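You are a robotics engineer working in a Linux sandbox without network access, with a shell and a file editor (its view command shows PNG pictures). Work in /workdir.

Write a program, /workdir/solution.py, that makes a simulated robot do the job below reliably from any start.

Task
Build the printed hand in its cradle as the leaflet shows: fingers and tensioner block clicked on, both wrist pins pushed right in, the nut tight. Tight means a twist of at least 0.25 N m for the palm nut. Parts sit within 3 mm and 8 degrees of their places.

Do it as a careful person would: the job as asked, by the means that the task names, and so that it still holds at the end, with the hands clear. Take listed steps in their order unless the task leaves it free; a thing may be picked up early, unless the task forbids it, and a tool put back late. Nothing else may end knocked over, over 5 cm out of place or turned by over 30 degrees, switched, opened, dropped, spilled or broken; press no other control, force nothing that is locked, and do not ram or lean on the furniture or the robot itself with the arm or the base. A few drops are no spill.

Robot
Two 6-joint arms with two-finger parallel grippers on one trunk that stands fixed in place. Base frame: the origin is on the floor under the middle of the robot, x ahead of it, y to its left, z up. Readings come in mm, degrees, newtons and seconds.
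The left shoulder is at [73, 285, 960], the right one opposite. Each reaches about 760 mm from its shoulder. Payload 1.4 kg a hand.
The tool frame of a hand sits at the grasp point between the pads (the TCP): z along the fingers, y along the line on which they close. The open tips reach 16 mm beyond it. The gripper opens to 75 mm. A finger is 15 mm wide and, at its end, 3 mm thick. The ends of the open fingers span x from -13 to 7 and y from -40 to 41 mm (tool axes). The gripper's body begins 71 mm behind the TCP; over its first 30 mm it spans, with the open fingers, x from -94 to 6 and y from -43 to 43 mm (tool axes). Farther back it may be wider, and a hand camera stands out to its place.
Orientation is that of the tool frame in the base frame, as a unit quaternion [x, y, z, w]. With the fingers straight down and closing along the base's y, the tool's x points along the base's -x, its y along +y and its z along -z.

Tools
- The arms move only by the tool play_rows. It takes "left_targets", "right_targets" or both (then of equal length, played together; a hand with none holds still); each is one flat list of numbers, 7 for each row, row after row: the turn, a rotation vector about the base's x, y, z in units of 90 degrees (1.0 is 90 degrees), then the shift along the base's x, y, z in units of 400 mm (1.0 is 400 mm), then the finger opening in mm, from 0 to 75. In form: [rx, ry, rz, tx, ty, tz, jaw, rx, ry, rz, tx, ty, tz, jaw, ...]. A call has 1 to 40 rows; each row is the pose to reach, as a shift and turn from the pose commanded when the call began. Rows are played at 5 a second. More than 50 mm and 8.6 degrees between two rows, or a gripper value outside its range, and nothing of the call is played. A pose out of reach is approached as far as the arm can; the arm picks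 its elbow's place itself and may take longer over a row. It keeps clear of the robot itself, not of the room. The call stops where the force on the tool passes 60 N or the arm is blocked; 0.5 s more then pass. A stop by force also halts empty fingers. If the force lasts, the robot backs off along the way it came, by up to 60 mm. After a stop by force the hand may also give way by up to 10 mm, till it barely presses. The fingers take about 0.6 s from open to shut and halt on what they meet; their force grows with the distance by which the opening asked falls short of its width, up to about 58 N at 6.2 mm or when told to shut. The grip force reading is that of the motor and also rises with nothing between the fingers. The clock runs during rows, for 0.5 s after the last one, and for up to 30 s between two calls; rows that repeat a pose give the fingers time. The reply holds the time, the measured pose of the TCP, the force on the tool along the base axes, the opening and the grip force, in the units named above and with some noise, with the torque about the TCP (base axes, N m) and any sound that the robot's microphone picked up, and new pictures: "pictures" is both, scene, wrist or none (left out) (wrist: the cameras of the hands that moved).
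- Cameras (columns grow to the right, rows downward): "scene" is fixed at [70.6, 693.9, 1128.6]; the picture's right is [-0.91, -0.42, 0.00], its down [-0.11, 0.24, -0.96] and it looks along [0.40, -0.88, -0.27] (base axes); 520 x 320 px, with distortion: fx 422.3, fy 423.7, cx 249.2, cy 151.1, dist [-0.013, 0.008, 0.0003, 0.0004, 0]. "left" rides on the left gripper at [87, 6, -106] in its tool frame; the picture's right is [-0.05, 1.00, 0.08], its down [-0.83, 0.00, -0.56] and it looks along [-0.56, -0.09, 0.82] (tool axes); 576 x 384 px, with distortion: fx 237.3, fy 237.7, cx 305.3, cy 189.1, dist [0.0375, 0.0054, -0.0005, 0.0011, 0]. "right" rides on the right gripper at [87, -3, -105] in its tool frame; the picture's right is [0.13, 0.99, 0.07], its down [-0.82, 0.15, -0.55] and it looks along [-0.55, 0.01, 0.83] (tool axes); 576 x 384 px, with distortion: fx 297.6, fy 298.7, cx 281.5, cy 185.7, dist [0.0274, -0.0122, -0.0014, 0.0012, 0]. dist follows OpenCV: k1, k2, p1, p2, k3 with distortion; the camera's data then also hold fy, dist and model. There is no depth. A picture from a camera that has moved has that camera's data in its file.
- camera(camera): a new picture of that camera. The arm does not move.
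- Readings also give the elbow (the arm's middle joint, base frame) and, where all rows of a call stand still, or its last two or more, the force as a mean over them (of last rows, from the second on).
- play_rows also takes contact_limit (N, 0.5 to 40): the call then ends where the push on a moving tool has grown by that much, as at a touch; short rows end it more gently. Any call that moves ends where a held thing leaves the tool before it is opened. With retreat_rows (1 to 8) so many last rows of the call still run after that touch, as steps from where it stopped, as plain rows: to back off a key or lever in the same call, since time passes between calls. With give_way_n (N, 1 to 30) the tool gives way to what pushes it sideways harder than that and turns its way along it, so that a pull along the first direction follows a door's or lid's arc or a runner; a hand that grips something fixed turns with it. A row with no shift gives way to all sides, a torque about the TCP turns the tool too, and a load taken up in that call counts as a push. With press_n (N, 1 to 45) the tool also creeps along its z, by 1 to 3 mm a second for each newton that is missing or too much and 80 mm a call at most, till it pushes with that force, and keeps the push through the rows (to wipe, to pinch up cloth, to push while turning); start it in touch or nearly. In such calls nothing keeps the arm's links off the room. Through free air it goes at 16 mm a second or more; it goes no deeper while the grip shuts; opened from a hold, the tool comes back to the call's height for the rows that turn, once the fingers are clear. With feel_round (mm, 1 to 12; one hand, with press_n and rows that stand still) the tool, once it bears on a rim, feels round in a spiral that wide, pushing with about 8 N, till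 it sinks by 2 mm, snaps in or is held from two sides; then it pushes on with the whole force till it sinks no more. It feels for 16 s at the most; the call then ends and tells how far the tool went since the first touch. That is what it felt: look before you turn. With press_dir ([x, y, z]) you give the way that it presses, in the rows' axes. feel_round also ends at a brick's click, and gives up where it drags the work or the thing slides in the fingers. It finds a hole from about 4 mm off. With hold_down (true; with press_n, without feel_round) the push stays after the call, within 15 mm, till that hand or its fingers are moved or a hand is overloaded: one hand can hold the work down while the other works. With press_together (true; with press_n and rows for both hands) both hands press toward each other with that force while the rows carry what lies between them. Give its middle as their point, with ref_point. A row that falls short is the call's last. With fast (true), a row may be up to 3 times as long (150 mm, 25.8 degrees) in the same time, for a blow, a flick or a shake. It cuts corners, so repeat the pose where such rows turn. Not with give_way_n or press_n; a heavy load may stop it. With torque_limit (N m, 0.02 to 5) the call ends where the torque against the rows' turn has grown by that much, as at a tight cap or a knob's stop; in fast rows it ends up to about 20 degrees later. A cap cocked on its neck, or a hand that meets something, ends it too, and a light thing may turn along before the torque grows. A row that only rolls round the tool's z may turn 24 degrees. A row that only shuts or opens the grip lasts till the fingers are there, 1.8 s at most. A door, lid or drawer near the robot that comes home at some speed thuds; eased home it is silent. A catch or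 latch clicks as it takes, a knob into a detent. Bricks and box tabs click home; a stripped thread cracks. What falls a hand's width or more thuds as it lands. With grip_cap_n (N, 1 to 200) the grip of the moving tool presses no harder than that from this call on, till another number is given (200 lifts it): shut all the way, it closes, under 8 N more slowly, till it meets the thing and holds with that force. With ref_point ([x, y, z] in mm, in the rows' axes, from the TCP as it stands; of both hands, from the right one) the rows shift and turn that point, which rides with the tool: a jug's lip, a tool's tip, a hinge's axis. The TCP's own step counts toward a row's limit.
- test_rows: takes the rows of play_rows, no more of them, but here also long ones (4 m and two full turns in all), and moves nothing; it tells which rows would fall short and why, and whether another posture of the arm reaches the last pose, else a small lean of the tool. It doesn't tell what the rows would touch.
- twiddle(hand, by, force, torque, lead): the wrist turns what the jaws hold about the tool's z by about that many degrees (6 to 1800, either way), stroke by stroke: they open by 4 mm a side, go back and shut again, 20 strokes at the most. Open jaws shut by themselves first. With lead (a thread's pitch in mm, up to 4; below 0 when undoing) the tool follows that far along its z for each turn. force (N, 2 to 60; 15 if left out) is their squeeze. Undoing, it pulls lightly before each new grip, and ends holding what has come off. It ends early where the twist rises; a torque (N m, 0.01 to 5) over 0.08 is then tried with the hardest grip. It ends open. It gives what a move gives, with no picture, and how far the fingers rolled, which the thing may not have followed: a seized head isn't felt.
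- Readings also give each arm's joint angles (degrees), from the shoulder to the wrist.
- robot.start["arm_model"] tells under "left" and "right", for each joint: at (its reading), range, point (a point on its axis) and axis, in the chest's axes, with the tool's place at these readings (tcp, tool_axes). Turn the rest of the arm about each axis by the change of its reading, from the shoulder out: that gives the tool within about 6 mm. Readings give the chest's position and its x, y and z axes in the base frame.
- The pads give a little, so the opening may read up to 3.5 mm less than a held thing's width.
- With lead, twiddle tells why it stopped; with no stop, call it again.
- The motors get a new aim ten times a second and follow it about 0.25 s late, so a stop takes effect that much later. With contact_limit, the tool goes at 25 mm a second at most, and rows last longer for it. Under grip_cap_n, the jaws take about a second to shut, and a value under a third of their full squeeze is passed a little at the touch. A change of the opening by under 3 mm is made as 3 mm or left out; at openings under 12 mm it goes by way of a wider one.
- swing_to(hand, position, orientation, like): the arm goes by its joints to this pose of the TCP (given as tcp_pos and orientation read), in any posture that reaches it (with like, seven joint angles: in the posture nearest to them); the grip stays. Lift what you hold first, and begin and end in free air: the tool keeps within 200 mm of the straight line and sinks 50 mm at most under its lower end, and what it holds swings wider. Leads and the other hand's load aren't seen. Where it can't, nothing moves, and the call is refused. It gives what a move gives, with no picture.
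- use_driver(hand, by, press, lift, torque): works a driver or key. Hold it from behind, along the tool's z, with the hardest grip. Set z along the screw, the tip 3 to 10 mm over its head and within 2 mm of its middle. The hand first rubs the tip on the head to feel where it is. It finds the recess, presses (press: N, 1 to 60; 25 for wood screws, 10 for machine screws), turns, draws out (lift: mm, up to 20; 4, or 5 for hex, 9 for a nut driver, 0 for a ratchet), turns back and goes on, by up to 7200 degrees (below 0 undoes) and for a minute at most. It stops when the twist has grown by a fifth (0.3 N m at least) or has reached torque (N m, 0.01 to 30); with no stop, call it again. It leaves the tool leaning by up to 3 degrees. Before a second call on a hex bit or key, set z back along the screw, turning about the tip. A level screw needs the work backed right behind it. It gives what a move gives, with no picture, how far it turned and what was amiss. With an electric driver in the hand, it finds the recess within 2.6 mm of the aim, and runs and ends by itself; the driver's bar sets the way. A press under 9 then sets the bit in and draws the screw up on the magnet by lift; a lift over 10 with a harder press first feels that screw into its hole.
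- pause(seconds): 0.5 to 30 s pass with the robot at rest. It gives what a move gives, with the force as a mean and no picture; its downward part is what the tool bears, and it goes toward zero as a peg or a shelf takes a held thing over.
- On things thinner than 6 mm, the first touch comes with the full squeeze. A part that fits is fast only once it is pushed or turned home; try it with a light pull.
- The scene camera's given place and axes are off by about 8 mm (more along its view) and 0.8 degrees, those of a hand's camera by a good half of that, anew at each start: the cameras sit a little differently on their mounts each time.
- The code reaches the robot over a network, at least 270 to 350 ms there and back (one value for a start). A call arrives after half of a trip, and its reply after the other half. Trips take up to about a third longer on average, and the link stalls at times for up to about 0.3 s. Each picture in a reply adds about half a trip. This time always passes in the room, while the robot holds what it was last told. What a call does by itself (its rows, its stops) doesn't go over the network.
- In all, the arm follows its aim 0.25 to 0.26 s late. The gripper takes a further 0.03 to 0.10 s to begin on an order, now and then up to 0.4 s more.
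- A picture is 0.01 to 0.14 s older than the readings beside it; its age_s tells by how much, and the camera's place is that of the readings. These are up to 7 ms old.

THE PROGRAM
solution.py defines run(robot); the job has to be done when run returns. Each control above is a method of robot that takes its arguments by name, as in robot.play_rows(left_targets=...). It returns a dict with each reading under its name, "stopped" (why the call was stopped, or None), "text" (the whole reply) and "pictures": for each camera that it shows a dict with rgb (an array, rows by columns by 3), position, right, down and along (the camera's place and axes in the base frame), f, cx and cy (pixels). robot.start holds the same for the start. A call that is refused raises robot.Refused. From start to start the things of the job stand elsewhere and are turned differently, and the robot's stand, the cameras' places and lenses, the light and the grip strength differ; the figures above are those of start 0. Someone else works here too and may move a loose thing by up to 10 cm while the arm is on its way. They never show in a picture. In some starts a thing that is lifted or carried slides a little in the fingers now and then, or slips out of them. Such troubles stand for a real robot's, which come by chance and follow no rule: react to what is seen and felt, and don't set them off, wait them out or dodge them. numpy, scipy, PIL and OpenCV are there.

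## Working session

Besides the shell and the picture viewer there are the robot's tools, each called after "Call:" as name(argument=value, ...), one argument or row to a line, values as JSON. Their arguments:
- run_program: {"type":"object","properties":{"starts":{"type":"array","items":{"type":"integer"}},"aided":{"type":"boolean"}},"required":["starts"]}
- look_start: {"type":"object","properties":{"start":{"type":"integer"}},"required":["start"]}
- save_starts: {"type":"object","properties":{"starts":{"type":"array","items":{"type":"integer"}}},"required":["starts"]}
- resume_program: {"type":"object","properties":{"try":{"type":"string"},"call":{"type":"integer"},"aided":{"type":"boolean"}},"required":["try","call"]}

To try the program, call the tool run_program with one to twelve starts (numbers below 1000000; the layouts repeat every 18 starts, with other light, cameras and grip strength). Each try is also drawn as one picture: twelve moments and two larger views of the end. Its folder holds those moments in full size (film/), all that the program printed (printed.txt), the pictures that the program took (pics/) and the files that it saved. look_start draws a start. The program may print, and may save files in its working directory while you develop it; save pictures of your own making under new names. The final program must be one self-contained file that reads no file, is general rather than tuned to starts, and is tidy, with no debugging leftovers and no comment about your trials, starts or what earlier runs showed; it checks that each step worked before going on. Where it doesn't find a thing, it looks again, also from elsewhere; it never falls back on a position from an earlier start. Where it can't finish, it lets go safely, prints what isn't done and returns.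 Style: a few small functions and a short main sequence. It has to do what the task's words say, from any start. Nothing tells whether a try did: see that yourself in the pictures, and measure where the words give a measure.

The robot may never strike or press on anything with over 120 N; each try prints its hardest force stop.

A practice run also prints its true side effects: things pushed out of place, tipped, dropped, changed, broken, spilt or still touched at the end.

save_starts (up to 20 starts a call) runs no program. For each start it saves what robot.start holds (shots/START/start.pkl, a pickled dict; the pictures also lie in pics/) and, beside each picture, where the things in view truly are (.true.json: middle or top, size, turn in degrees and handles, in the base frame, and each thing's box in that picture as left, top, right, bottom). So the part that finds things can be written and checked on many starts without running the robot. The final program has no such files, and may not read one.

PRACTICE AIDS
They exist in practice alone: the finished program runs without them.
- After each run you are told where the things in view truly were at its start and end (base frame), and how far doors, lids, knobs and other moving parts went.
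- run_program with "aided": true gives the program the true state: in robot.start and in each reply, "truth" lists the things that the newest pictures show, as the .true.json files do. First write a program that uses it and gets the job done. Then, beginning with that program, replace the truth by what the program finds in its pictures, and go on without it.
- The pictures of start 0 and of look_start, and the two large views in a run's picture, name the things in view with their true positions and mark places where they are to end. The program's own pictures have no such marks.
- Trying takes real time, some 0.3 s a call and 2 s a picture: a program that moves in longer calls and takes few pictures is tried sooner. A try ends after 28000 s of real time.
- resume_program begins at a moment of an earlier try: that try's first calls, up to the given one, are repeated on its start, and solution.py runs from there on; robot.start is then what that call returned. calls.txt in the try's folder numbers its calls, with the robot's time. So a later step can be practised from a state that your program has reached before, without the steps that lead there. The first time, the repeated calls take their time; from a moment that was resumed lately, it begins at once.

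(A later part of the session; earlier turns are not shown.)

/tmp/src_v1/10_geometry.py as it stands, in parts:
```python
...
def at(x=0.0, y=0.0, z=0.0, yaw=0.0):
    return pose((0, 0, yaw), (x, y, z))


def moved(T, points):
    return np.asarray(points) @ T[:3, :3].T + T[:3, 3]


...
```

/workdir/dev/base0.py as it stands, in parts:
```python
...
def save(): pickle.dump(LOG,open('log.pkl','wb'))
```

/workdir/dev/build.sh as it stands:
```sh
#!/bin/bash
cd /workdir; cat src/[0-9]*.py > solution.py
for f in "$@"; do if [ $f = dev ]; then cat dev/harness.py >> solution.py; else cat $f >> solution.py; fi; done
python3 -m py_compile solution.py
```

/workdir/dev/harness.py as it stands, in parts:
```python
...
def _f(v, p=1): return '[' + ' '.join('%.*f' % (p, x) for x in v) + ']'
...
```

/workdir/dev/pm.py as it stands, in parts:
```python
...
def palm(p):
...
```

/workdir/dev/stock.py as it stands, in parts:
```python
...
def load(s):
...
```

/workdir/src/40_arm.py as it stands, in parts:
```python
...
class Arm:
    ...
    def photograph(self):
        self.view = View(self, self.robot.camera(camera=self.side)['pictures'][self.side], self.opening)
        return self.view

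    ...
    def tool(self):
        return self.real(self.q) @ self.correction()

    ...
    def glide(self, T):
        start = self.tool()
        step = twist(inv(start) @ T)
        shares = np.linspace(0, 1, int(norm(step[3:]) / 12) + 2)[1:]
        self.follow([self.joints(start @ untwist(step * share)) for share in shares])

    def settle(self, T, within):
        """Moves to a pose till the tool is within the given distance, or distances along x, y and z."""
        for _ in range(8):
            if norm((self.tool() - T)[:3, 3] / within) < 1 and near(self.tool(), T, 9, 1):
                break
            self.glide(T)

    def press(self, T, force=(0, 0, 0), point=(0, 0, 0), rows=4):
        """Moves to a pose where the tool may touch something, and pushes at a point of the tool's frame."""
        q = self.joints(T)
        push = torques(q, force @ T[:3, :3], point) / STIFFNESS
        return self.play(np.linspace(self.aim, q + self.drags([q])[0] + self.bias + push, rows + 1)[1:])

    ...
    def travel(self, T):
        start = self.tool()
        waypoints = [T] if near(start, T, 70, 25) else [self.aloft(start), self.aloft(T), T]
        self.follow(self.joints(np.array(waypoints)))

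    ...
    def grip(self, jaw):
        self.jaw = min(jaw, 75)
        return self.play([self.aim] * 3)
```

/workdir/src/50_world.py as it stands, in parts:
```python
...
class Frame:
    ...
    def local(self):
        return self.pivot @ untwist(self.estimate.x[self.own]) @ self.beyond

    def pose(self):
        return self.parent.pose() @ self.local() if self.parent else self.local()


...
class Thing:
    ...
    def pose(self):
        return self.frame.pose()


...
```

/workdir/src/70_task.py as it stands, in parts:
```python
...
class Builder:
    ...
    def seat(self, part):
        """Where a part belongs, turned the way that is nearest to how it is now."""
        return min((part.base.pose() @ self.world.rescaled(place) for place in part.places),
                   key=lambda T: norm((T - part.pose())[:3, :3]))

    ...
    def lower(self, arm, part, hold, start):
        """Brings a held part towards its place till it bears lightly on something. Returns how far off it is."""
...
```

```bash
cd /workdir && grep -nE "PLAN|LOWER|CLICK|snap|RESULT|hold" runs/012_start18/log.txt | sed -n 1,45p | cut -c1-200
```

```text
2:#38 t=61 PLAN palm at [279 -87 744 14 0] right cost 8 w 14 lean -6  
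5:  #52 hold w=13.4 e=0.68 c=0.72 lat 0.4 ray 0.7 rot 0.7 [-0.2 0.4 0.4 -0.7 -0.1 -0.6] | true [-0.3 0.6 -2.1] -76 0
6:  #54 hold w=13.4 e=0.66 c=0.85 lat 0.1 ray 0.4 rot 0.2 [-0.2 0.3 0.4 -0.8 -0.0 -0.5] | true [0.6 0.4 -2.6] -84 1
7:  #60 hold w=13.4 e=0.66 c=0.86 lat 0.0 ray 0.2 rot 0.2 [-0.3 0.2 0.4 -0.8 -0.0 -0.5] | true [0.6 0.7 -2.4] -83 0
8:  #73 hold w=13.4 e=0.65 c=0.85 lat 0.1 ray 0.1 rot 0.3 [-0.3 0.2 0.4 -0.8 -0.0 -0.4] | true [-0.0 0.3 -2.3] -84 0
9:  #73 LOWER palm [0.2 -0.1 -0.2 -0.1 0.3 2.0] base 
10:  #78 RESULT palm e=0.59 c=0.82 lat 1.8 ray -3.3 rot 0.8 [0.0 -0.4 -0.3 0.9 0.3 0.2] | true [-0.9 0.3 -0.6] -84 0
11:#78 t=63 PLAN green link at [617 -127 745 95 0] right cost 7 w 52 lean 30  relay [379 -56 745 120 0]
14:  #91 hold w=51.2 e=0.62 c=0.58 lat 0.2 ray -1.1 rot 3.8 [-0.5 3.4 -0.0 -1.1 -0.0 -1.3] | true [0.6 1.8 -1.9] 16 1
15:  #93 hold w=51.2 e=0.64 c=0.61 lat 0.2 ray -1.9 rot 1.7 [-0.4 2.7 0.3 -0.9 -0.1 -1.5] | true [1.0 2.1 -1.6] 42 4
16:#99 t=64 PLAN green link at [379 -56 745 120 0] right cost 4 w 16 lean 12  
19:  #110 hold w=15.8 e=0.67 c=0.70 lat 1.7 ray -0.8 rot 1.7 [-0.3 1.3 -0.5 -0.0 0.1 0.5] | true [0.9 2.1 -1.4] 42 0
20:  #113 hold w=15.7 e=0.55 c=0.40 lat 0.2 ray 0.4 rot 1.1 [-0.3 0.8 -0.4 0.0 0.1 0.5] | true [0.6 0.2 -1.0] -84 2
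21:  #116 hold w=15.7 e=0.50 c=0.47 lat 0.3 ray 0.7 rot 1.6 [-0.4 0.8 -0.8 -0.0 0.2 0.5] | true [0.5 -0.0 -0.5] -85 1
22:  #128 hold w=15.7 e=0.58 c=0.38 lat 0.4 ray 1.0 rot 2.3 [-0.8 0.8 -1.0 -0.1 0.1 0.5] | true [0.5 -0.7 -1.3] -85 1
23:  #128 LOWER green link [0.2 0.1 0.5 0.1 -0.5 1.3] base [0.0 0.0 -0.5 0.2 0.4 0.4]
24:  #138 CLICK green link False
25:  #141 hold w=15.7 e=0.50 c=0.48 lat 0.1 ray 0.3 rot 0.9 [-0.7 0.9 -1.2 -0.1 0.2 0.5] | true [0.8 -0.1 -0.6] -85 1
26:  #153 hold w=15.7 e=0.51 c=0.44 lat 0.2 ray -0.1 rot 1.0 [-0.8 0.9 -1.3 -0.2 0.2 0.5] | true [0.7 -0.3 -0.9] -85 1
27:  #153 LOWER green link [-0.4 0.0 0.2 -0.0 -0.6 5.6] base [0.1 -0.3 -0.7 0.3 0.2 0.3]
28:  #163 CLICK green link False
29:  #170 hold w=15.7 e=0.50 c=0.47 lat 0.1 ray 0.2 rot 1.2 [-0.9 1.0 -1.4 -0.2 0.1 0.5] | true [0.6 -0.5 -0.9] -86 0
30:  #177 hold w=15.7 e=0.55 c=0.36 lat 0.3 ray 0.4 rot 2.2 [-1.0 1.2 -1.5 -0.3 0.1 0.5] | true [0.3 -0.9 -1.0] -86 1
31:  #177 LOWER green link [-0.1 -0.6 -0.0 0.2 -0.9 1.1] base [0.1 0.2 -1.0 0.6 0.6 0.5]
32:  #187 CLICK green link False
33:  #191 hold w=15.7 e=0.48 c=0.50 lat 0.1 ray -0.3 rot 0.7 [-1.0 1.2 -1.5 -0.3 0.1 0.5] | true [0.5 -0.2 -0.9] -86 1
34:  #197 hold w=15.7 e=0.49 c=0.55 lat 0.1 ray -0.8 rot 0.8 [-0.9 1.3 -1.5 -0.3 0.2 0.4] | true [0.3 -0.9 -0.6] -86 0
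35:  #197 LOWER green link [0.5 0.1 0.2 -0.9 2.4 13.3] base [0.1 -0.3 -0.8 0.3 0.1 0.2]
36:  #200 hold w=15.7 e=0.49 c=0.54 lat 0.1 ray 0.3 rot 0.6 [-0.9 1.3 -1.5 -0.3 0.2 0.4] | true [0.5 -0.7 -0.7] -86 0
37:  #213 hold w=15.7 e=0.52 c=0.36 lat 0.3 ray 0.3 rot 1.8 [-0.9 1.4 -1.5 -0.4 0.2 0.4] | true [0.5 -0.8 -0.2] -86 0
38:  #213 LOWER green link [0.2 -0.3 0.2 0.3 -0.5 0.8] base [0.0 -0.2 -1.0 0.4 0.4 0.3]
39:  #223 CLICK green link False
41:  #226 hold w=15.7 e=0.58 c=0.39 lat 0.2 ray -0.7 rot 0.7 [-0.9 1.5 -1.5 -0.3 0.2 0.4] | true [1.4 -1.4 -0.8] -79 1
42:#232 t=68 PLAN yellow link at [322 -428 744 -138 0] right cost 4 w 16 lean 12  
45:  #243 hold w=15.7 e=0.64 c=0.92 lat 0.8 ray -1.1 rot 1.6 [0.1 1.3 -0.1 0.5 0.1 -0.4] | true [-0.2 0.4 -1.8] 136 0
46:  #246 hold w=15.7 e=0.68 c=0.60 lat 0.4 ray 0.3 rot 1.5 [-0.2 0.7 -0.1 0.4 -0.0 -0.4] | true [1.4 0.8 -2.2] -85 2
47:  #253 hold w=15.7 e=0.67 c=0.64 lat 0.1 ray -0.1 rot 1.0 [-0.4 0.8 -0.2 0.4 -0.1 -0.5] | true [1.1 0.7 -1.7] -85 1
48:  #262 hold w=15.7 e=0.71 c=0.49 lat 0.3 ray -1.3 rot 2.4 [-0.6 0.9 -0.2 0.4 -0.1 -0.5] | true [1.2 1.1 -1.1] -85 1
49:  #262 LOWER yellow link [0.1 -0.9 0.0 -0.6 -0.4 1.8] base [-0.0 0.1 -0.9 0.6 0.3 0.4]
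50:  #272 CLICK yellow link False
51:  #275 hold w=15.7 e=0.67 c=0.65 lat 0.1 ray 0.8 rot 0.8 [-0.7 0.9 -0.3 0.4 -0.1 -0.4] | true [1.0 0.9 -2.3] -85 1
52:  #285 hold w=15.7 e=0.67 c=0.47 lat 0.2 ray -2.4 rot 1.7 [-0.5 1.1 -0.3 0.4 -0.1 -0.5] | true [0.6 0.5 -1.4] -85 1
53:  #285 LOWER yellow link [-0.2 -0.9 -0.1 -0.3 -0.6 1.8] base [0.1 0.5 -0.4 0.7 0.2 0.5]
54:  #295 CLICK yellow link False
55:  #301 hold w=15.7 e=0.66 c=0.66 lat 0.1 ray -0.4 rot 1.0 [-0.7 1.1 -0.3 0.4 -0.1 -0.5] | true [1.7 0.6 -1.3] -84 1
```

```bash
cd /workdir && export OMP_NUM_THREADS=1 OPENBLAS_NUM_THREADS=1 && cat > /tmp/tr.py <<'EOF'
import pickle,zlib,sys,re,numpy as np
name=sys.argv[1]
want={}
for l in open(f'runs/{name}/log.txt'):
    m=re.match(r'\s+#(\d+) (LOWER|RESULT) (\w+ (link|tip)) ',l)
    if m: want[int(m[1])]=m[2][0]+' '+m[3]
f=open(f'runs/{name}/log.pkl','rb'); n=0
while True:
    try: z=pickle.load(f)
    except EOFError: break
    if n in want:
        r=pickle.loads(zlib.decompress(z))[2]; T={t['name']:t for t in r['truth']}
        if n==min(want): print(r['truth'][0]); print(list(T))
        p=[t for k,t in T.items() if k.endswith('palm')][0]
        a=np.radians(p['yaw']+90); R=np.array([[np.cos(a),np.sin(a),0],[-np.sin(a),np.cos(a),0],[0,0,1]])
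        print(n,want[n],p['centre'],p['yaw'],p.get('tilt'),[(k,(R@(np.array(t['centre'])-p['centre'])).round(1).tolist(),t['yaw']-p['yaw'],t.get('tilt')) for k,t in T.items() if t is not p and np.linalg.norm(np.array(t['centre'])-p['centre'])<110 and t['centre'][2]>p['centre'][2]-15])
    n+=1
EOF
python3 /tmp/tr.py 012_start18; ls runs/012_start18/film | head -20
```

```text
{'name': 'printed palm', 'centre': [486.0, -255.0, 783.0], 'size': [118.0, 116.0, 38.0], 'yaw': -84.0, 'tilt': 0, 'foot_top_z': [763.0, 802.0]}
['printed palm', 'tendon bar', 'palm cover', 'forearm cuff', 'wrist pin', 'thumb link', 'thumb tip', 'finger link', 'finger tip']
128 L green link [486.0, -255.0, 783.0] -84.0 0 [('finger link', [59.5, -55.5, -10.0], -1.0, 1)]
153 L green link [486.0, -255.0, 782.0] -84.0 0 [('finger link', [59.5, -55.5, -4.0], -1.0, 1)]
177 L green link [487.0, -255.0, 783.0] -84.0 1 [('finger link', [58.4, -56.4, -10.0], -2.0, 1)]
197 L green link [486.0, -255.0, 782.0] -84.0 0 [('finger link', [58.7, -53.4, 4.0], -2.0, 0)]
213 L green link [486.0, -255.0, 782.0] -85.0 0 [('finger link', [60.4, -55.5, -8.0], -1.0, 0)]
262 L yellow link [486.0, -255.0, 783.0] -84.0 0 []
285 L yellow link [486.0, -255.0, 783.0] -84.0 1 []
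312 L yellow link [486.0, -255.0, 783.0] -83.0 0 []
336 L yellow link [487.0, -255.0, 785.0] -83.0 3 []
365 L yellow link [486.0, -255.0, 783.0] -83.0 0 []
439 L orange link [486.0, -255.0, 783.0] -83.0 0 []
460 L orange link [486.0, -255.0, 783.0] -83.0 0 []
479 L orange link [486.0, -255.0, 782.0] -83.0 0 []
500 L orange link [487.0, -255.0, 783.0] -83.0 0 []
528 L orange link [487.0, -255.0, 784.0] -83.0 2 []
574 L red link [486.0, -255.0, 782.0] -83.0 0 []
598 L red link [486.0, -256.0, 783.0] -83.0 0 []
620 L red link [486.0, -255.0, 783.0] -83.0 0 []
640 L red link [486.0, -255.0, 783.0] -83.0 1 []
662 L red link [486.0, -256.0, 783.0] -83.0 0 []
738 L purple link [486.0, -255.0, 783.0] -83.0 1 [('thumb link', [9.8, 63.3, -10.0], -1.0, 1)]
752 R purple link [486.0, -255.0, 782.0] -83.0 0 [('thumb link', [10.8, 63.2, -10.0], 0.0, 0)]
840 L purple tip [486.0, -255.0, 782.0] -82.0 0 [('thumb link', [10.9, 63.1, -10.0], -1.0, 0), ('thumb tip', [30.9, 83.5, -9.0], -1.0, 1)]
847 R purple tip [486.0, -255.0, 782.0] -83.0 0 [('thumb link', [9.7, 62.3, -10.0], 0.0, 0), ('thumb tip', [29.5, 84.0, -10.0], 0.0, 0)]
00_0s.png
01_50s.png
02_137s.png
03_218s.png
04_337s.png
05_517s.png
06_706s.png
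07_918s.png
08_1128s.png
09_1390s.png
10_1710s.png
11_2062s.png
```

```bash
cd /workdir && python3 -c "
from PIL import Image
im=Image.open('runs/012_start18/film.png'); print(im.size)
w,h=im.size; im.crop((0,int(h*.55),w,h)).save('v/a.png')"; ls runs/012_start18; tail -30 runs/012_start18/printed.txt | cut -c1-300
```

```text
(1280, 1000)
calls.txt
film
film.png
log.pkl
log.txt
pics
printed.txt
solution.py
```

View /workdir/v/a.png

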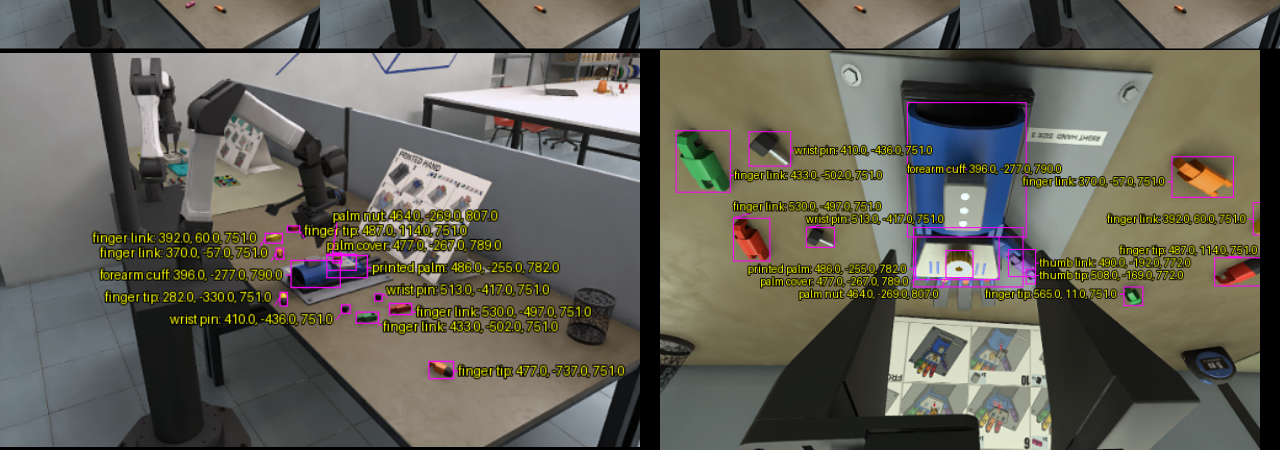

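```bash
cd /workdir && grep -E "^ *#(1[0-9][0-9]|2[0-4][0-9]) " runs/012_start25/log.txt | cut -c1-170 | tail -22; python3 dev/pics.py 012_start25 176-232 -c 4 -s .6
```

```text
  #140 hold w=15.9 e=0.42 c=0.41 lat 0.1 ray -0.3 rot 1.3 [-0.0 0.7 0.0 0.1 0.0 0.4] | true [0.8 -1.5 -0.7] -94 0
  #154 hold w=15.9 e=0.64 c=0.43 lat 0.1 ray 1.1 rot 0.9 [-0.1 0.7 0.0 0.1 0.0 0.4] | true [-0.4 -2.6 -1.0] -94 0
  #154 LOWER green link [0.1 0.2 -0.7 -0.4 -0.2 0.9] base [-0.0 -0.1 0.6 0.8 -0.3 0.4]
  #164 CLICK green link False
  #166 hold w=15.9 e=0.43 c=0.41 lat 0.1 ray -0.0 rot 1.0 [-0.2 0.8 0.1 0.1 0.0 0.4] | true [-0.0 -2.0 -1.2] -94 0
  #175 hold w=15.9 e=0.64 c=0.45 lat 0.1 ray 1.3 rot 0.6 [-0.2 0.8 0.1 0.1 0.0 0.4] | true [-0.2 -1.7 -0.9] -95 0
  #175 LOWER green link [0.2 0.4 -0.8 -0.4 -0.1 1.0] base [-0.0 -0.0 0.5 0.5 -0.0 0.4]
  #185 CLICK green link False
  #187 hold w=15.9 e=0.45 c=0.42 lat 0.1 ray -0.4 rot 1.0 [-0.3 0.9 0.1 0.1 0.0 0.4] | true [0.1 -1.5 -0.4] -94 0
  #197 hold w=15.9 e=0.62 c=0.44 lat 0.1 ray 1.2 rot 0.2 [-0.3 0.9 0.2 0.0 0.0 0.4] | true [-0.3 -2.2 -0.9] -94 0
  #197 LOWER green link [0.2 0.2 -0.8 -0.3 -0.0 0.8] base [-0.0 -0.1 0.6 0.4 0.2 0.4]
  #207 CLICK green link False
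  #210 hold w=15.9 e=0.48 c=0.18 lat 0.1 ray 0.2 rot 1.0 [-0.3 1.0 0.2 0.0 -0.0 0.4] | true [1.1 -1.2 -1.1] -78 0
#216 t=65 PLAN yellow link at [638 227 745 118 1] left cost 10 w 61 lean 30  relay [516 418 746 105 0]
  #218 confirm True e=0.63 c=0.70 lat 0.4 ray -1.1 rot 3.6 | true [-0.7 -0.2 -0.6] 33 0
  #222 confirm True e=0.67 c=0.56 lat 0.6 ray -1.0 rot 3.2 | true [-0.9 0.4 -0.7] 33 0
  #229 hold w=60.4 e=0.73 c=0.73 lat 1.8 ray -0.4 rot 4.2 [-0.9 3.6 -0.8 0.3 -0.0 0.5] | true [0.7 0.7 -1.8] 32 1
  #231 hold w=60.4 e=0.71 c=0.69 lat 0.2 ray -0.6 rot 1.2 [-0.8 4.2 -1.0 0.3 0.0 0.5] | true [1.9 0.2 -1.1] 18 4
#239 t=65 PLAN yellow link at [516 418 746 105 0] left cost 4 w 16 lean 12  
  #241 confirm True e=0.71 c=0.88 lat 4.4 ray -1.7 rot 1.1 | true [-0.2 -0.1 -0.8] 18 0
  #244 confirm True e=0.74 c=0.75 lat 0.5 ray -2.0 rot 0.6 | true [-0.2 -0.9 -1.0] 18 0
  #249 hold w=15.9 e=0.72 c=0.74 lat 1.5 ray -1.4 rot 1.1 [0.2 0.8 0.1 1.1 0.0 0.6] | true [0.1 -0.2 -1.2] 18 0
7 (460, 1384, 3)
```

View /workdir/v/a.png

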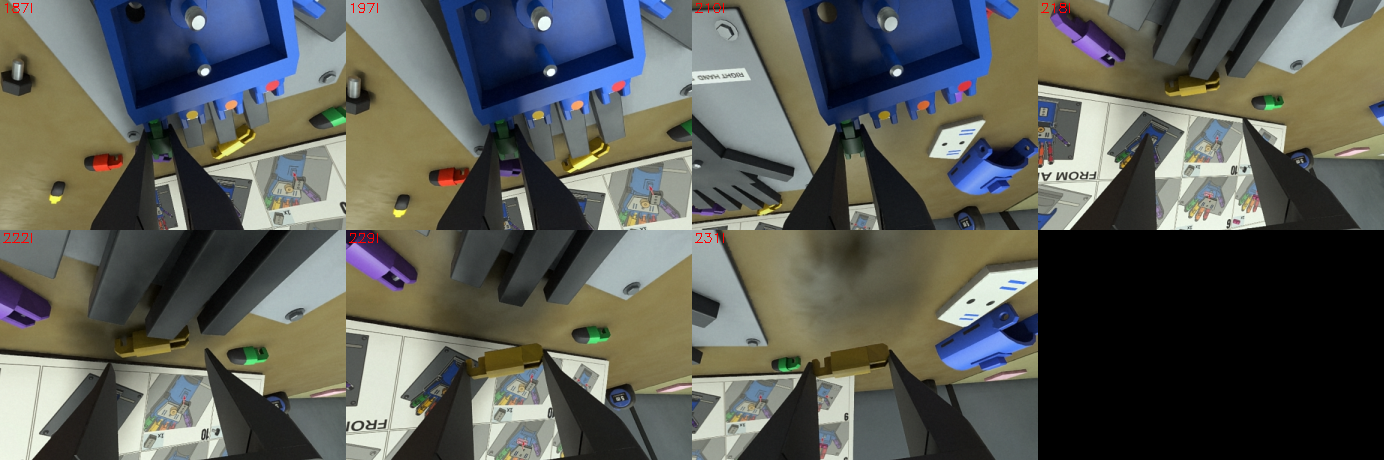

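```bash
cd /workdir && export OMP_NUM_THREADS=1 OPENBLAS_NUM_THREADS=1 && cat > dev/calls.py <<'EOF'
# python3 dev/calls.py RUN first last [words]: z/force per move, truth of things whose name has one of the words per picture
import pickle,zlib,sys,numpy as np
name,a,b=sys.argv[1],int(sys.argv[2]),int(sys.argv[3]); words=sys.argv[4:]
f=open(f'/workdir/runs/{name}/log.pkl','rb'); n=0; tcp=np.zeros(3)
while n<=b:
    try: z=pickle.load(f)
    except EOFError: break
    if n>=a:
        nm,kw,r=pickle.loads(zlib.decompress(z))
        if nm=='camera': print(f'\n{n} PIC',r.get('heard',''),[(t['name'][:9],*map(int,t['centre']),int(t['yaw']),t.get('tilt')) for t in r.get('truth',[]) if any(w in t['name'] for w in words) and np.linalg.norm(t['centre']-tcp)<110])
        else:
            h=kw.get('hand') or ('left' if 'left_targets' in kw else 'right'); tcp=np.array(r[h+'_tcp_pos'])
            print(f"{n}:z{tcp[2]:.1f} F{r[h+'_ft_force'][2]:.0f}{r.get('heard','')}",end=' ')
    n+=1
EOF
python3 dev/calls.py 012_start25 92 156 palm link;  python3 dev/calls.py 012_start18 116 177 'printed' link
```

```text
92:z801.4 F0 93:z798.0 F-0 94:z797.8 F-0 95:z807.1 F-0 96:z801.6 F-1 97:z800.9 F-0 98:z802.4 F-0 99:z800.8 F1 100:z797.0 F3 101:z789.9 F1 102:z787.2 F-0 103:z785.9 F3 104:z785.0 F6snap 
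105 PIC  [('printed p', 462, 246, 785, -94, 0), ('thumb lin', 596, 154, 754, -89, 0), ('finger li', 518, 187, 775, -94, 0)]
106:z784.8 F9 107:z783.8 F14 108:z784.0 F17 109:z783.5 F21 110:z782.7 F23 111:z781.2 F28 112:z777.7 F28 113:z776.8 F31 114:z776.5 F35 115:z785.7 F-0 116:z797.1 F-3 117:z797.2 F-2 118:z802.9 F-2 
119 PIC  [('printed p', 461, 247, 802, -93, 1), ('thumb lin', 596, 154, 754, -89, 0), ('finger li', 519, 188, 792, -94, 1)]
120:z802.9 F-0 121:z796.8 F-0 122:z801.2 F-2 123:z794.8 F-1 124:z794.5 F-1 125:z789.1 F-0 126:z785.6 F2 127:z784.9 F3 
128 PIC  [('printed p', 461, 246, 785, -94, 0), ('thumb lin', 596, 154, 754, -89, 0), ('finger li', 518, 187, 775, -95, 0)]
129:z785.0 F6 130:z784.1 F11 131:z783.9 F13 132:z783.7 F20 133:z783.3 F22 134:z781.2 F27 135:z781.2 F28 136:z776.7 F31 137:z776.4 F33 138:z786.3 F-2 139:z802.3 F-3 
140 PIC  [('printed p', 462, 246, 801, -93, 1), ('thumb lin', 596, 154, 754, -89, 0), ('finger li', 520, 187, 792, -94, 0)]
141:z803.5 F-1 142:z789.2 F-0 143:z794.1 F-3 144:z804.8 F-2 145:z802.1 F-0 146:z798.9 F0 147:z800.2 F-2 148:z800.5 F-2 149:z797.9 F-1 150:z793.9 F-0 151:z790.1 F0 152:z785.2 F1 153:z784.9 F4 
154 PIC  [('printed p', 462, 246, 785, -94, 0), ('thumb lin', 596, 154, 754, -89, 0), ('finger li', 518, 186, 775, -94, 0)]
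155:z784.9 F6 156:z784.4 F13 
116 PIC  []
117:z799.6 F2 118:z801.3 F-0 119:z802.7 F-2 120:z805.3 F-0 121:z799.2 F1 122:z804.5 F-2 123:z799.5 F1 124:z805.4 F-0 125:z799.7 F1 126:z799.0 F3 127:z786.8 F2 
128 PIC  [('printed p', 486, -255, 783, -84, 0), ('finger li', 551, -304, 773, -85, 1)]
129:z785.1 F8 130:z783.7 F10 131:z782.5 F14 132:z782.0 F18 133:z780.7 F20 134:z779.4 F23 135:z777.4 F27 136:z773.2 F29 137:z770.8 F32 138:z792.8 F-1 139:z805.8 F-3 140:z802.1 F-0 
141 PIC  [('printed p', 486, -255, 782, -84, 0), ('finger li', 550, -304, 787, -85, 1)]
142:z803.6 F-1 143:z803.2 F0 144:z806.5 F-0 145:z801.9 F0 146:z804.2 F-1 147:z803.2 F1 148:z803.8 F-0 149:z801.3 F-0 150:z800.9 F-0 151:z799.9 F4 152:z791.5 F2 
153 PIC  [('printed p', 486, -255, 782, -84, 0), ('finger li', 551, -304, 778, -85, 1)]
154:z785.0 F10 155:z784.7 F10 156:z783.0 F13 157:z782.0 F14 158:z781.3 F17 159:z780.0 F22 160:z777.7 F25 161:z776.8 F27 162:z771.2 F29 163:z791.4 F-2 164:z806.1 F-2 165:z807.8 F-0 166:z797.3 F2 167:z798.2 F-2 168:z806.2 F-2 169:z804.9 F1 
170 PIC  [('printed p', 486, -255, 782, -84, 0), ('finger li', 550, -305, 791, -86, 0)]
171:z798.7 F2 172:z800.5 F-2 173:z799.6 F0 174:z798.3 F3 175:z797.9 F3 176:z786.2 F4 
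177 PIC  [('printed p', 487, -255, 783, -84, 1), ('finger li', 551, -305, 773, -86, 1)]
```

```bash
cd /workdir
cat > dev/hybrid.py <<'EOF'

class Stop(BaseException): pass
class Hybrid:
    def __init__(s, robot, name, last):
        s.robot, s.Refused, s.f, s.n, s.last, s.live = robot, robot.Refused, open(f'/workdir/runs/{name}/log.pkl', 'rb'), 0, last, False
        s.start = s.next()[2]
    def next(s): return pickle.loads(zlib.decompress(pickle.load(s.f)))
    def __getattr__(s, name):
        def call(**kw):
            if s.live: return getattr(s.robot, name)(**kw)
            s.n += 1
            if s.n > s.last: s.live = True; raise Stop()
            nm, k, r = s.next(); assert nm == name
            return r
        return call
_run0, _runlog = _run, run
def _run(robot):
    try: _run0(robot)
    except Stop: print('LIVE'); experiment(B)
def run(robot): _runlog(Hybrid(robot, *RESUME))
def snap(b, arm, *words):
    arm.photograph(); print('   PIC', LOG.n, [(t['name'][:9], *map(int, t['centre']), int(t['yaw']), t.get('tilt')) for t in LOG.truth if any(w in t['name'] for w in words) and norm(t['centre'] - arm.tool()[:3, 3]) < 110])
EOF
cat > dev/x_click.py <<'EOF'

RESUME = ('012_start18', 128)
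def experiment(b):
    part = b.parts[1]; arm = b.dbg.arm; w = b.world
    hold = inv(part.frame.local()); seat = b.seat(part)
    arm.press(arm.tool()); arm.grip(22); arm.glide(at(z=30) @ arm.tool()); snap(b, arm, 'printed', 'link')
    arm.grip(0)
    TIP = np.array([0, 0, 14.2])
    for x in (12, 3):
        T = seat @ hold; T = at(*moved(seat, (x, 0, 18.1)) - moved(T, TIP)) @ T
        arm.settle(at(z=7) @ T, (1, 1, 3))
        for F in (0, 4, 8, 12, 16, 20, 25, 30, 35, 40, 45):
            r = arm.press(at(z=1) @ T, -F * Z, TIP)
            print(x, F, _f(moved(inv(seat) @ arm.tool(), TIP)), r[arm.side + '_ft_force'], r.get('heard'))
            if F in (20, 45) or r.get('heard'): snap(b, arm, 'printed', 'link')
            if r.get('heard'): break
        arm.press(T, rows=6); arm.press(at(z=12) @ T)
        if r.get('heard'): break
EOF
dev/build.sh dev dev/hybrid.py dev/x_click.py
```

```text
(no output)
```

Call:
resume_program(
  try="012_start18",
  call=128,
  aided=true,
)

```text
start 18: the program ran to its end; ended at 284 s after 19 calls; force stops 0; side effects: the hand isn't clear of hand little link; picture: runs/013_start18/film.png
truly, at the start (base frame, mm): printed palm middle [301.0, -70.0, 761.0], turned -76.0 degrees; tendon bar middle [381.0, -658.0, 750.0], turned -165.0 degrees; palm cover middle [454.0, -21.0, 747.0], turned -97.0 degrees; forearm cuff middle [618.0, 162.0, 769.0], turned -154.0 degrees; wrist pin middle [435.0, -423.0, 751.0], turned 164.0 degrees; wrist pin middle [496.0, -397.0, 751.0], turned -48.0 degrees; thumb link middle [323.0, 97.0, 751.0], turned 57.0 degrees; thumb tip middle [618.0, -189.0, 751.0], turned 121.0 degrees; finger link middle [539.0, -462.0, 751.0], turned -23.0 degrees; finger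 tip middle [487.0, 114.0, 751.0], turned 56.0 degrees; finger link middle [416.0, -121.0, 751.0], turned 94.0 degrees; finger tip middle [477.0, -737.0, 751.0], turned -156.0 degrees; finger link middle [306.0, -442.0, 751.0], turned 136.0 degrees; finger tip middle [282.0, -330.0, 751.0], turned 168.0 degrees; finger link middle [616.0, -106.0, 751.0], turned 17.0 degrees; finger tip middle [565.0, 11.0, 751.0], turned -27.0 degrees
truly, at the end (base frame, mm): printed palm middle [486.0, -255.0, 782.0], turned -84.0 degrees; tendon bar middle [381.0, -658.0, 750.0], turned -165.0 degrees; palm cover middle [454.0, -21.0, 747.0], turned -97.0 degrees; forearm cuff middle [618.0, 162.0, 769.0], turned -154.0 degrees; wrist pin middle [435.0, -423.0, 751.0], turned 164.0 degrees; wrist pin middle [496.0, -397.0, 751.0], turned -48.0 degrees; thumb link middle [323.0, 97.0, 751.0], turned 57.0 degrees; thumb tip middle [618.0, -189.0, 751.0], turned 121.0 degrees; finger link middle [539.0, -462.0, 751.0], turned -23.0 degrees; finger tip middle [487.0, 114.0, 751.0], turned 56.0 degrees; finger link middle [416.0, -121.0, 751.0], turned 94.0 degrees; finger tip middle [477.0, -737.0, 751.0], turned -156.0 degrees; finger link middle [306.0, -442.0, 751.0], turned 136.0 degrees; finger tip middle [282.0, -330.0, 751.0], turned 168.0 degrees; finger link middle [552.0, -304.0, 772.0], turned -84.0 degrees; finger tip middle [565.0, 11.0, 751.0], turned -27.0 degrees
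```

```bash
cd /workdir && sed -n '/LIVE/,$p' runs/013_start18/log.txt; wc -l runs/013_start18/calls.txt; tail -2 runs/013_start18/calls.txt | cut -c1-150
```

```text
LIVE
   PIC 132 [('printed p', 486, -255, 782, -84, 0), ('finger li', 551, -304, 774, -84, 0)]
12 0 [11.8 0.6 20.3] [-3.2, -1.5, 1.7] None
12 4 [10.9 0.6 19.4] [-4.7, -0.4, 5.3] None
12 8 [10.5 -0.7 18.1] [-4.7, -0.4, 8.5] None
12 12 [10.8 -1.3 17.8] [3.4, 0.0, 11.3] None
12 16 [11.1 -1.7 16.8] [4.4, -0.3, 12.5] None
12 20 [10.3 -1.0 15.7] [2.1, -0.1, 15.1] None
   PIC 141 [('printed p', 486, -255, 783, -84, 1), ('finger li', 551, -304, 773, -84, 4)]
12 25 [10.1 -1.4 14.1] [1.8, 0.6, 19.9] None
12 30 [7.8 -1.0 11.8] [-0.1, -0.2, 22.7] None
    #144 play_rows F=[1.1, -1.4, 26.7] w=0.0 heard: snap
12 35 [7.1 -1.4 8.6] [1.1, -1.4, 26.7] snap
   PIC 145 [('printed p', 486, -255, 782, -84, 0), ('finger li', 552, -304, 772, -84, 0)]
147 runs/013_start18/calls.txt
146 282.2 s play_rows
147 283.9 s play_rows
```

```bash
cd /workdir
grep -E "pin|cuff|nut" runs/012_start18/log.txt | cut -c1-150; grep -E "pin" runs/012_start22/log.txt | cut -c1-150
```

```text
#928 t=113 PLAN nut at [594 -628 744 110 1] right cost 14 w 24 lean 36  relay [550 -440 743 -165 0]
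#950 t=116 PLAN nut at [550 -440 743 -165 0] right cost 4 w 24 lean -0  
  #981 LOWER nut [0.1 -0.4 0.3 -0.4 -0.5 1.8] base [0.3 -0.3 -0.0 0.7 0.6 0.3]
  #987 RESULT nut e=0.77 c=0.69 lat 2.4 ray -4.6 rot 1.6 [0.1 0.0 0.1 -0.1 -0.6 0.1] 
#987 t=121 PLAN cuff at [616 169 743 -64 0] left cost 12 w 14 lean 36  relay [466 -13 743 -60 0]
#1012 t=123 PLAN cuff at [466 -13 743 -60 0] right cost 9 w 14 lean 6  
  #1050 LOWER cuff [-0.1 -0.2 0.3 -0.5 -1.0 0.9] base [-0.1 0.1 -0.4 1.9 0.5 0.5]
  #1055 RESULT cuff e=0.62 c=0.90 lat 2.2 ray 0.3 rot 0.4 [-0.3 0.1 0.5 0.8 -0.5 0.1] | true [0.2 0.1 1.5] -83 0
#1055 t=129 PLAN first wrist pin at [498 -401 751 132 0] right cost 8 w 19 lean -6  
  #1090 LOWER first wrist pin [0.6 -0.5 -0.3 0.2 -0.4 0.1] base [-0.6 0.5 -0.2 -3.8 0.3 -0.1]
  #1096 CLICK first wrist pin False
  #1107 LOWER first wrist pin [-0.1 -0.3 0.0 0.1 0.0 0.8] base [-0.5 0.7 0.4 -3.7 -0.3 -0.0]
  #1113 CLICK first wrist pin False
  #1123 LOWER first wrist pin [-0.5 -0.4 -0.3 0.0 -0.6 0.6] base [-0.5 0.7 -0.0 -3.8 0.2 -0.1]
  #1129 CLICK first wrist pin False
  #1139 LOWER first wrist pin [0.7 0.7 0.1 -0.2 -0.3 1.5] base [0.4 0.0 -0.5 -3.3 1.0 -0.1]
  #1145 CLICK first wrist pin False
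  #1156 LOWER first wrist pin [-0.1 -0.7 -0.6 -0.4 0.6 -0.3] base [-0.4 0.5 0.3 -3.0 0.1 -0.1]
  #1162 CLICK first wrist pin False
TROUBLE first wrist pin it did not go in
#1171 t=144 PLAN second wrist pin at [438 -426 750 163 0] right cost 4 w 19 lean -11  
  #1200 LOWER second wrist pin [0.2 1.3 -0.6 0.2 0.8 2.1] base [-0.8 0.7 0.5 -3.2 -0.8 -0.1]
  #1206 CLICK second wrist pin False
  #1223 LOWER second wrist pin [0.3 -0.4 -1.2 0.3 0.4 2.0] base [-0.7 0.1 0.1 -3.6 0.1 0.0]
  #1229 CLICK second wrist pin False
  #1238 LOWER second wrist pin [-0.8 -0.0 -0.5 -0.1 -0.5 1.7] base [-0.7 -0.3 0.4 -2.8 -0.5 -0.1]
  #1244 CLICK second wrist pin False
  #1259 LOWER second wrist pin [-0.0 0.6 0.2 -1.1 -0.4 2.2] base [-1.2 0.1 -0.6 -3.1 -0.9 -0.1]
  #1265 CLICK second wrist pin False
  #1276 LOWER second wrist pin [-2.0 -0.4 0.1 -0.3 -0.8 0.2] base [-0.5 -1.0 0.3 -2.5 -0.8 -0.0]
  #1282 CLICK second wrist pin False
TROUBLE second wrist pin it did not go in
```

```bash
cd /workdir && python3 dev/calls.py 012_start18 1050 1110 printed cuff pin cover | cut -c1-330; python3 dev/calls.py 012_start18 1190 1210 printed cuff pin cover | cut -c1-330; python3 dev/pics.py 012_start18 1055 1075 1090 1200 -c 2
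```

```text
1050 PIC  []
1051:z824.5 F4 1052:z824.7 F3 1053:z878.9 F-2 1054:z880.3 F-1 
1055 PIC  [('forearm c', 398, -277, 790, -83, 0)]
1056:z824.4 F-0 
1057 PIC  [('wrist pin', 435, -423, 751, 164, 90), ('wrist pin', 496, -397, 751, -48, 90)]
1058:z824.3 F1 1059:z773.6 F0 1060:z774.2 F-1 
1061 PIC  [('wrist pin', 435, -423, 751, 164, 90), ('wrist pin', 496, -397, 751, -48, 90)]
1062:z774.2 F-1 1063:z761.7 F1 1064:z762.5 F2 1065:z757.1 F2 1066:z758.8 F0 1067:z758.6 F1 1068:z809.3 F-2 
1069 PIC  [('wrist pin', 435, -423, 751, 164, 90), ('wrist pin', 497, -395, 800, -15, 89)]
1070:z839.7 F1 
1071 PIC  [('palm cove', 477, -267, 789, -83, 0), ('wrist pin', 472, -338, 833, -163, 90)]
1072:z774.1 F1 1073:z781.8 F-1 1074:z786.2 F-2 1075:z784.0 F0 
1076 PIC  [('printed p', 486, -255, 782, -84, 0), ('palm cove', 477, -267, 789, -83, 0), ('forearm c', 398, -277, 790, -83, 0), ('wrist pin', 435, -423, 751, 164, 90), ('wrist pin', 450, -325, 777, -164, 90)]
1077:z782.2 F0 1078:z782.7 F-2 1079:z786.0 F-0 1080:z783.7 F1 1081:z782.4 F-1 1082:z792.1 F-1 1083:z783.8 F0 1084:z783.3 F-2 1085:z783.7 F-1 1086:z784.1 F-1 1087:z783.8 F1 1088:z783.6 F-0 1089:z783.6 F0 
1090 PIC  [('printed p', 487, -255, 782, -83, 0), ('palm cove', 477, -267, 789, -83, 0), ('forearm c', 394, -276, 790, -83, 0), ('wrist pin', 435, -423, 751, 164, 90), ('wrist pin', 444, -308, 777, 172, 91)]
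1091:z784.2 F-1 1092:z784.1 F1 1093:z784.3 F0 1094:z784.2 F-0 1095:z784.5 F0 1096:z783.7 F0 1097:z781.9 F1 1098:z782.0 F0 
1099 PIC  [('printed p', 487, -255, 782, -83, 0), ('palm cove', 477, -267, 789, -83, 0), ('forearm c', 394, -277, 790, -82, 0), ('wrist pin', 435, -423, 751, 164, 90), ('wrist pin', 445, -324, 775, 172, 91)]
1100:z784.1 F2 1101:z783.9 F-1 1102:z784.5 F-0 1103:z785.1 F-2 1104:z785.0 F-1 1105:z783.8 F0 1106:z784.2 F-0 
1107 PIC  [('printed p', 486, -255, 782, -84, 0), ('palm cove', 477, -267, 789, -83, 0), ('forearm c', 394, -276, 790, -83, 0), ('wrist pin', 435, -423, 751, 164, 90), ('wrist pin', 443, -308, 777, 174, 90)]
1108:z784.7 F0 1109:z784.3 F1 1110:z784.4 F0 
1190:z790.0 F-1 1191:z790.3 F-2 
1192 PIC  [('printed p', 486, -255, 782, -83, 0), ('palm cove', 477, -268, 789, -83, 0), ('forearm c', 398, -277, 790, -83, 0), ('wrist pin', 432, -215, 776, 109, 92)]
1193:z792.1 F1 1194:z792.1 F-1 1195:z792.1 F-2 1196:z793.2 F-0 1197:z792.6 F-2 1198:z792.4 F-1 1199:z792.4 F-1 
1200 PIC  [('printed p', 487, -256, 782, -83, 0), ('palm cove', 477, -268, 789, -83, 0), ('forearm c', 394, -277, 790, -85, 0), ('wrist pin', 436, -236, 777, -173, 90)]
1201:z791.2 F2 1202:z792.2 F0 1203:z792.1 F1 1204:z791.9 F-1 1205:z791.6 F-1 1206:z791.1 F0 1207:z790.5 F1 
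1208 PIC  [('printed p', 486, -256, 782, -83, 0), ('palm cove', 477, -268, 789, -83, 0), ('forearm c', 394, -277, 790, -84, 0), ('wrist pin', 432, -220, 776, 155, 91)]
1209:z789.6 F-3 1210:z791.5 F-3 
4 (768, 1152, 3)
```

View /workdir/v/a.png

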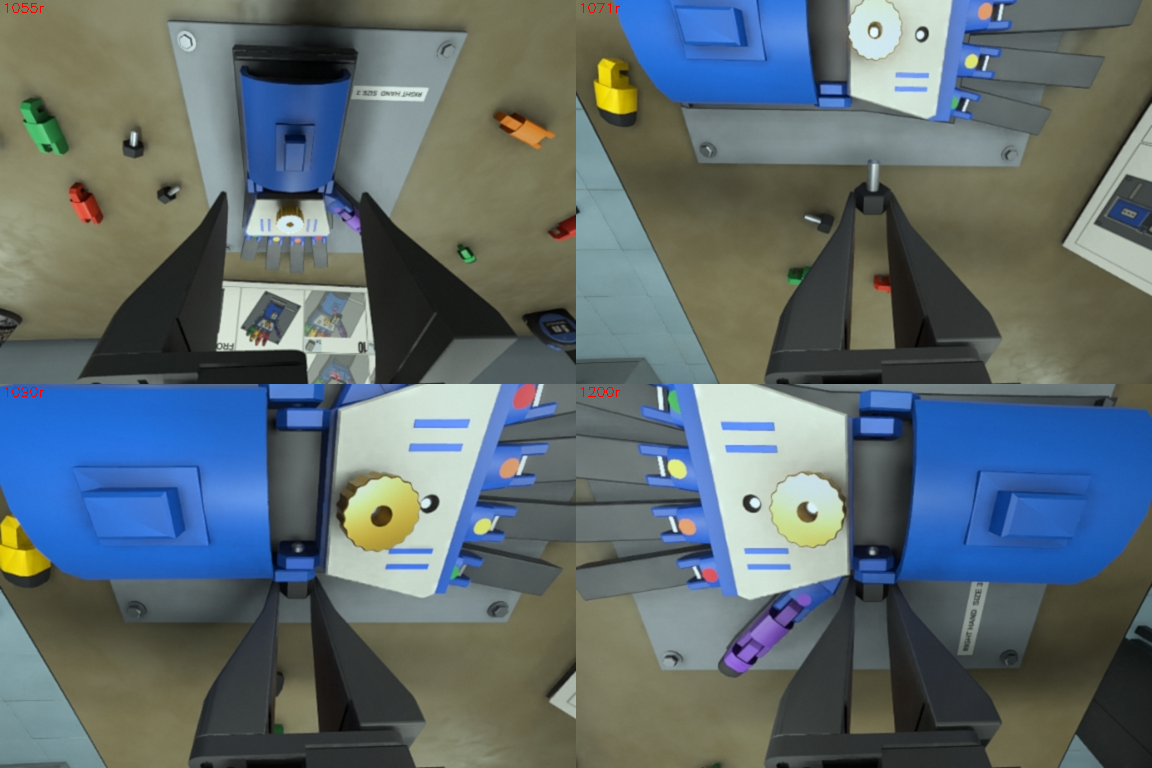

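```bash
cd /workdir && cat > dev/x_pin.py <<'EOF'

RESUME = ('012_start18', 1090)
def experiment(b):
    part = b.parts[15]; palm = b.parts[0]; arm = b.dbg.arm; w = b.world
    arm.press(arm.tool()); arm.grip(27); arm.glide(at(z=50) @ arm.tool()); arm.grip(75); snap(b, arm, 'printed', 'pin', 'cuff')
    P = palm.pose(); TIP = np.array([5.7, 0, 14.2]); s = w.scale
    def tool(x, y, z, lean=21): return P @ at(x * s, y * s, z * s) @ pose((0, 180 - lean, 0)) @ at(*-TIP)
    for x, y, z, lean in ((20, -40, 50, 21), (10, -25, 50, 21), (-30, -40, 45, 21)):
        arm.travel(tool(x, y, z, lean)); snap(b, arm, 'printed', 'pin', 'cuff')
    arm.grip(44)
    arm.settle(tool(-29.5, -39, 35), 1); arm.press(tool(-29.5, -39, 27)); arm.press(tool(-29.5, -39, 18.5))
    print(_f(moved(inv(P) @ arm.tool(), TIP) / s)); snap(b, arm, 'printed', 'pin', 'cuff')
    r = arm.grip(0); print(r['right_opening'], r['right_gripper_force'], r.get('heard')); r = arm.grip(0); print(r['right_opening'], r['right_gripper_force'], r.get('heard'))
    snap(b, arm, 'printed', 'pin', 'cuff')
    arm.grip(44); arm.glide(at(z=35) @ arm.tool()); arm.grip(75)
    for x, y, z, lean in ((20, -40, 50, 21), (10, -25, 50, 21)):
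        arm.travel(tool(x, y, z, lean)); snap(b, arm, 'printed', 'pin', 'cuff')
EOF
dev/build.sh dev dev/hybrid.py dev/x_pin.py
```

```text
(no output)
```

Call:
resume_program(
  try="012_start18",
  call=1090,
  aided=true,
)

```text
start 18: the program ran to its end; ended at 1791 s after 33 calls; force stops 0; side effects: the hand isn't clear of hand palm; picture: runs/014_start18/film.png
truly, at the start (base frame, mm): printed palm middle [301.0, -70.0, 761.0], turned -76.0 degrees; tendon bar middle [381.0, -658.0, 750.0], turned -165.0 degrees; palm cover middle [454.0, -21.0, 747.0], turned -97.0 degrees; forearm cuff middle [618.0, 162.0, 769.0], turned -154.0 degrees; wrist pin middle [435.0, -423.0, 751.0], turned 164.0 degrees; wrist pin middle [496.0, -397.0, 751.0], turned -48.0 degrees; thumb link middle [323.0, 97.0, 751.0], turned 57.0 degrees; thumb tip middle [618.0, -189.0, 751.0], turned 121.0 degrees; finger link middle [539.0, -462.0, 751.0], turned -23.0 degrees; finger tip middle [487.0, 114.0, 751.0], turned 56.0 degrees; finger link middle [416.0, -121.0, 751.0], turned 94.0 degrees; finger tip middle [477.0, -737.0, 751.0], turned -156.0 degrees; finger link middle [306.0, -442.0, 751.0], turned 136.0 degrees; finger tip middle [282.0, -330.0, 751.0], turned 168.0 degrees; finger link middle [616.0, -106.0, 751.0], turned 17.0 degrees; finger tip middle [565.0, 11.0, 751.0], turned -27.0 degrees
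truly, at the end (base frame, mm): printed palm middle [486.0, -255.0, 782.0], turned -83.0 degrees; palm cover middle [476.0, -267.0, 789.0], turned -84.0 degrees; forearm cuff middle [466.0, -25.0, 769.0], turned -150.0 degrees; wrist pin middle [435.0, -423.0, 751.0], turned 164.0 degrees; wrist pin middle [473.0, -403.0, 751.0], turned 153.0 degrees; thumb link middle [488.0, -191.0, 772.0], turned -81.0 degrees; thumb tip middle [505.0, -167.0, 772.0], turned -82.0 degrees; finger link middle [536.0, -496.0, 751.0], turned -100.0 degrees; finger tip middle [487.0, 114.0, 751.0], turned 56.0 degrees; finger link middle [369.0, -58.0, 751.0], turned -18.0 degrees; finger tip middle [477.0, -737.0, 751.0], turned -156.0 degrees; finger link middle [393.0, 62.0, 751.0], turned -72.0 degrees; finger tip middle [282.0, -330.0, 751.0], turned 168.0 degrees; finger link middle [433.0, -502.0, 751.0], turned -80.0 degrees; finger tip middle [565.0, 11.0, 751.0], turned -27.0 degrees; palm nut middle [466.0, -287.0, 800.0], turned -11.0 degrees
```

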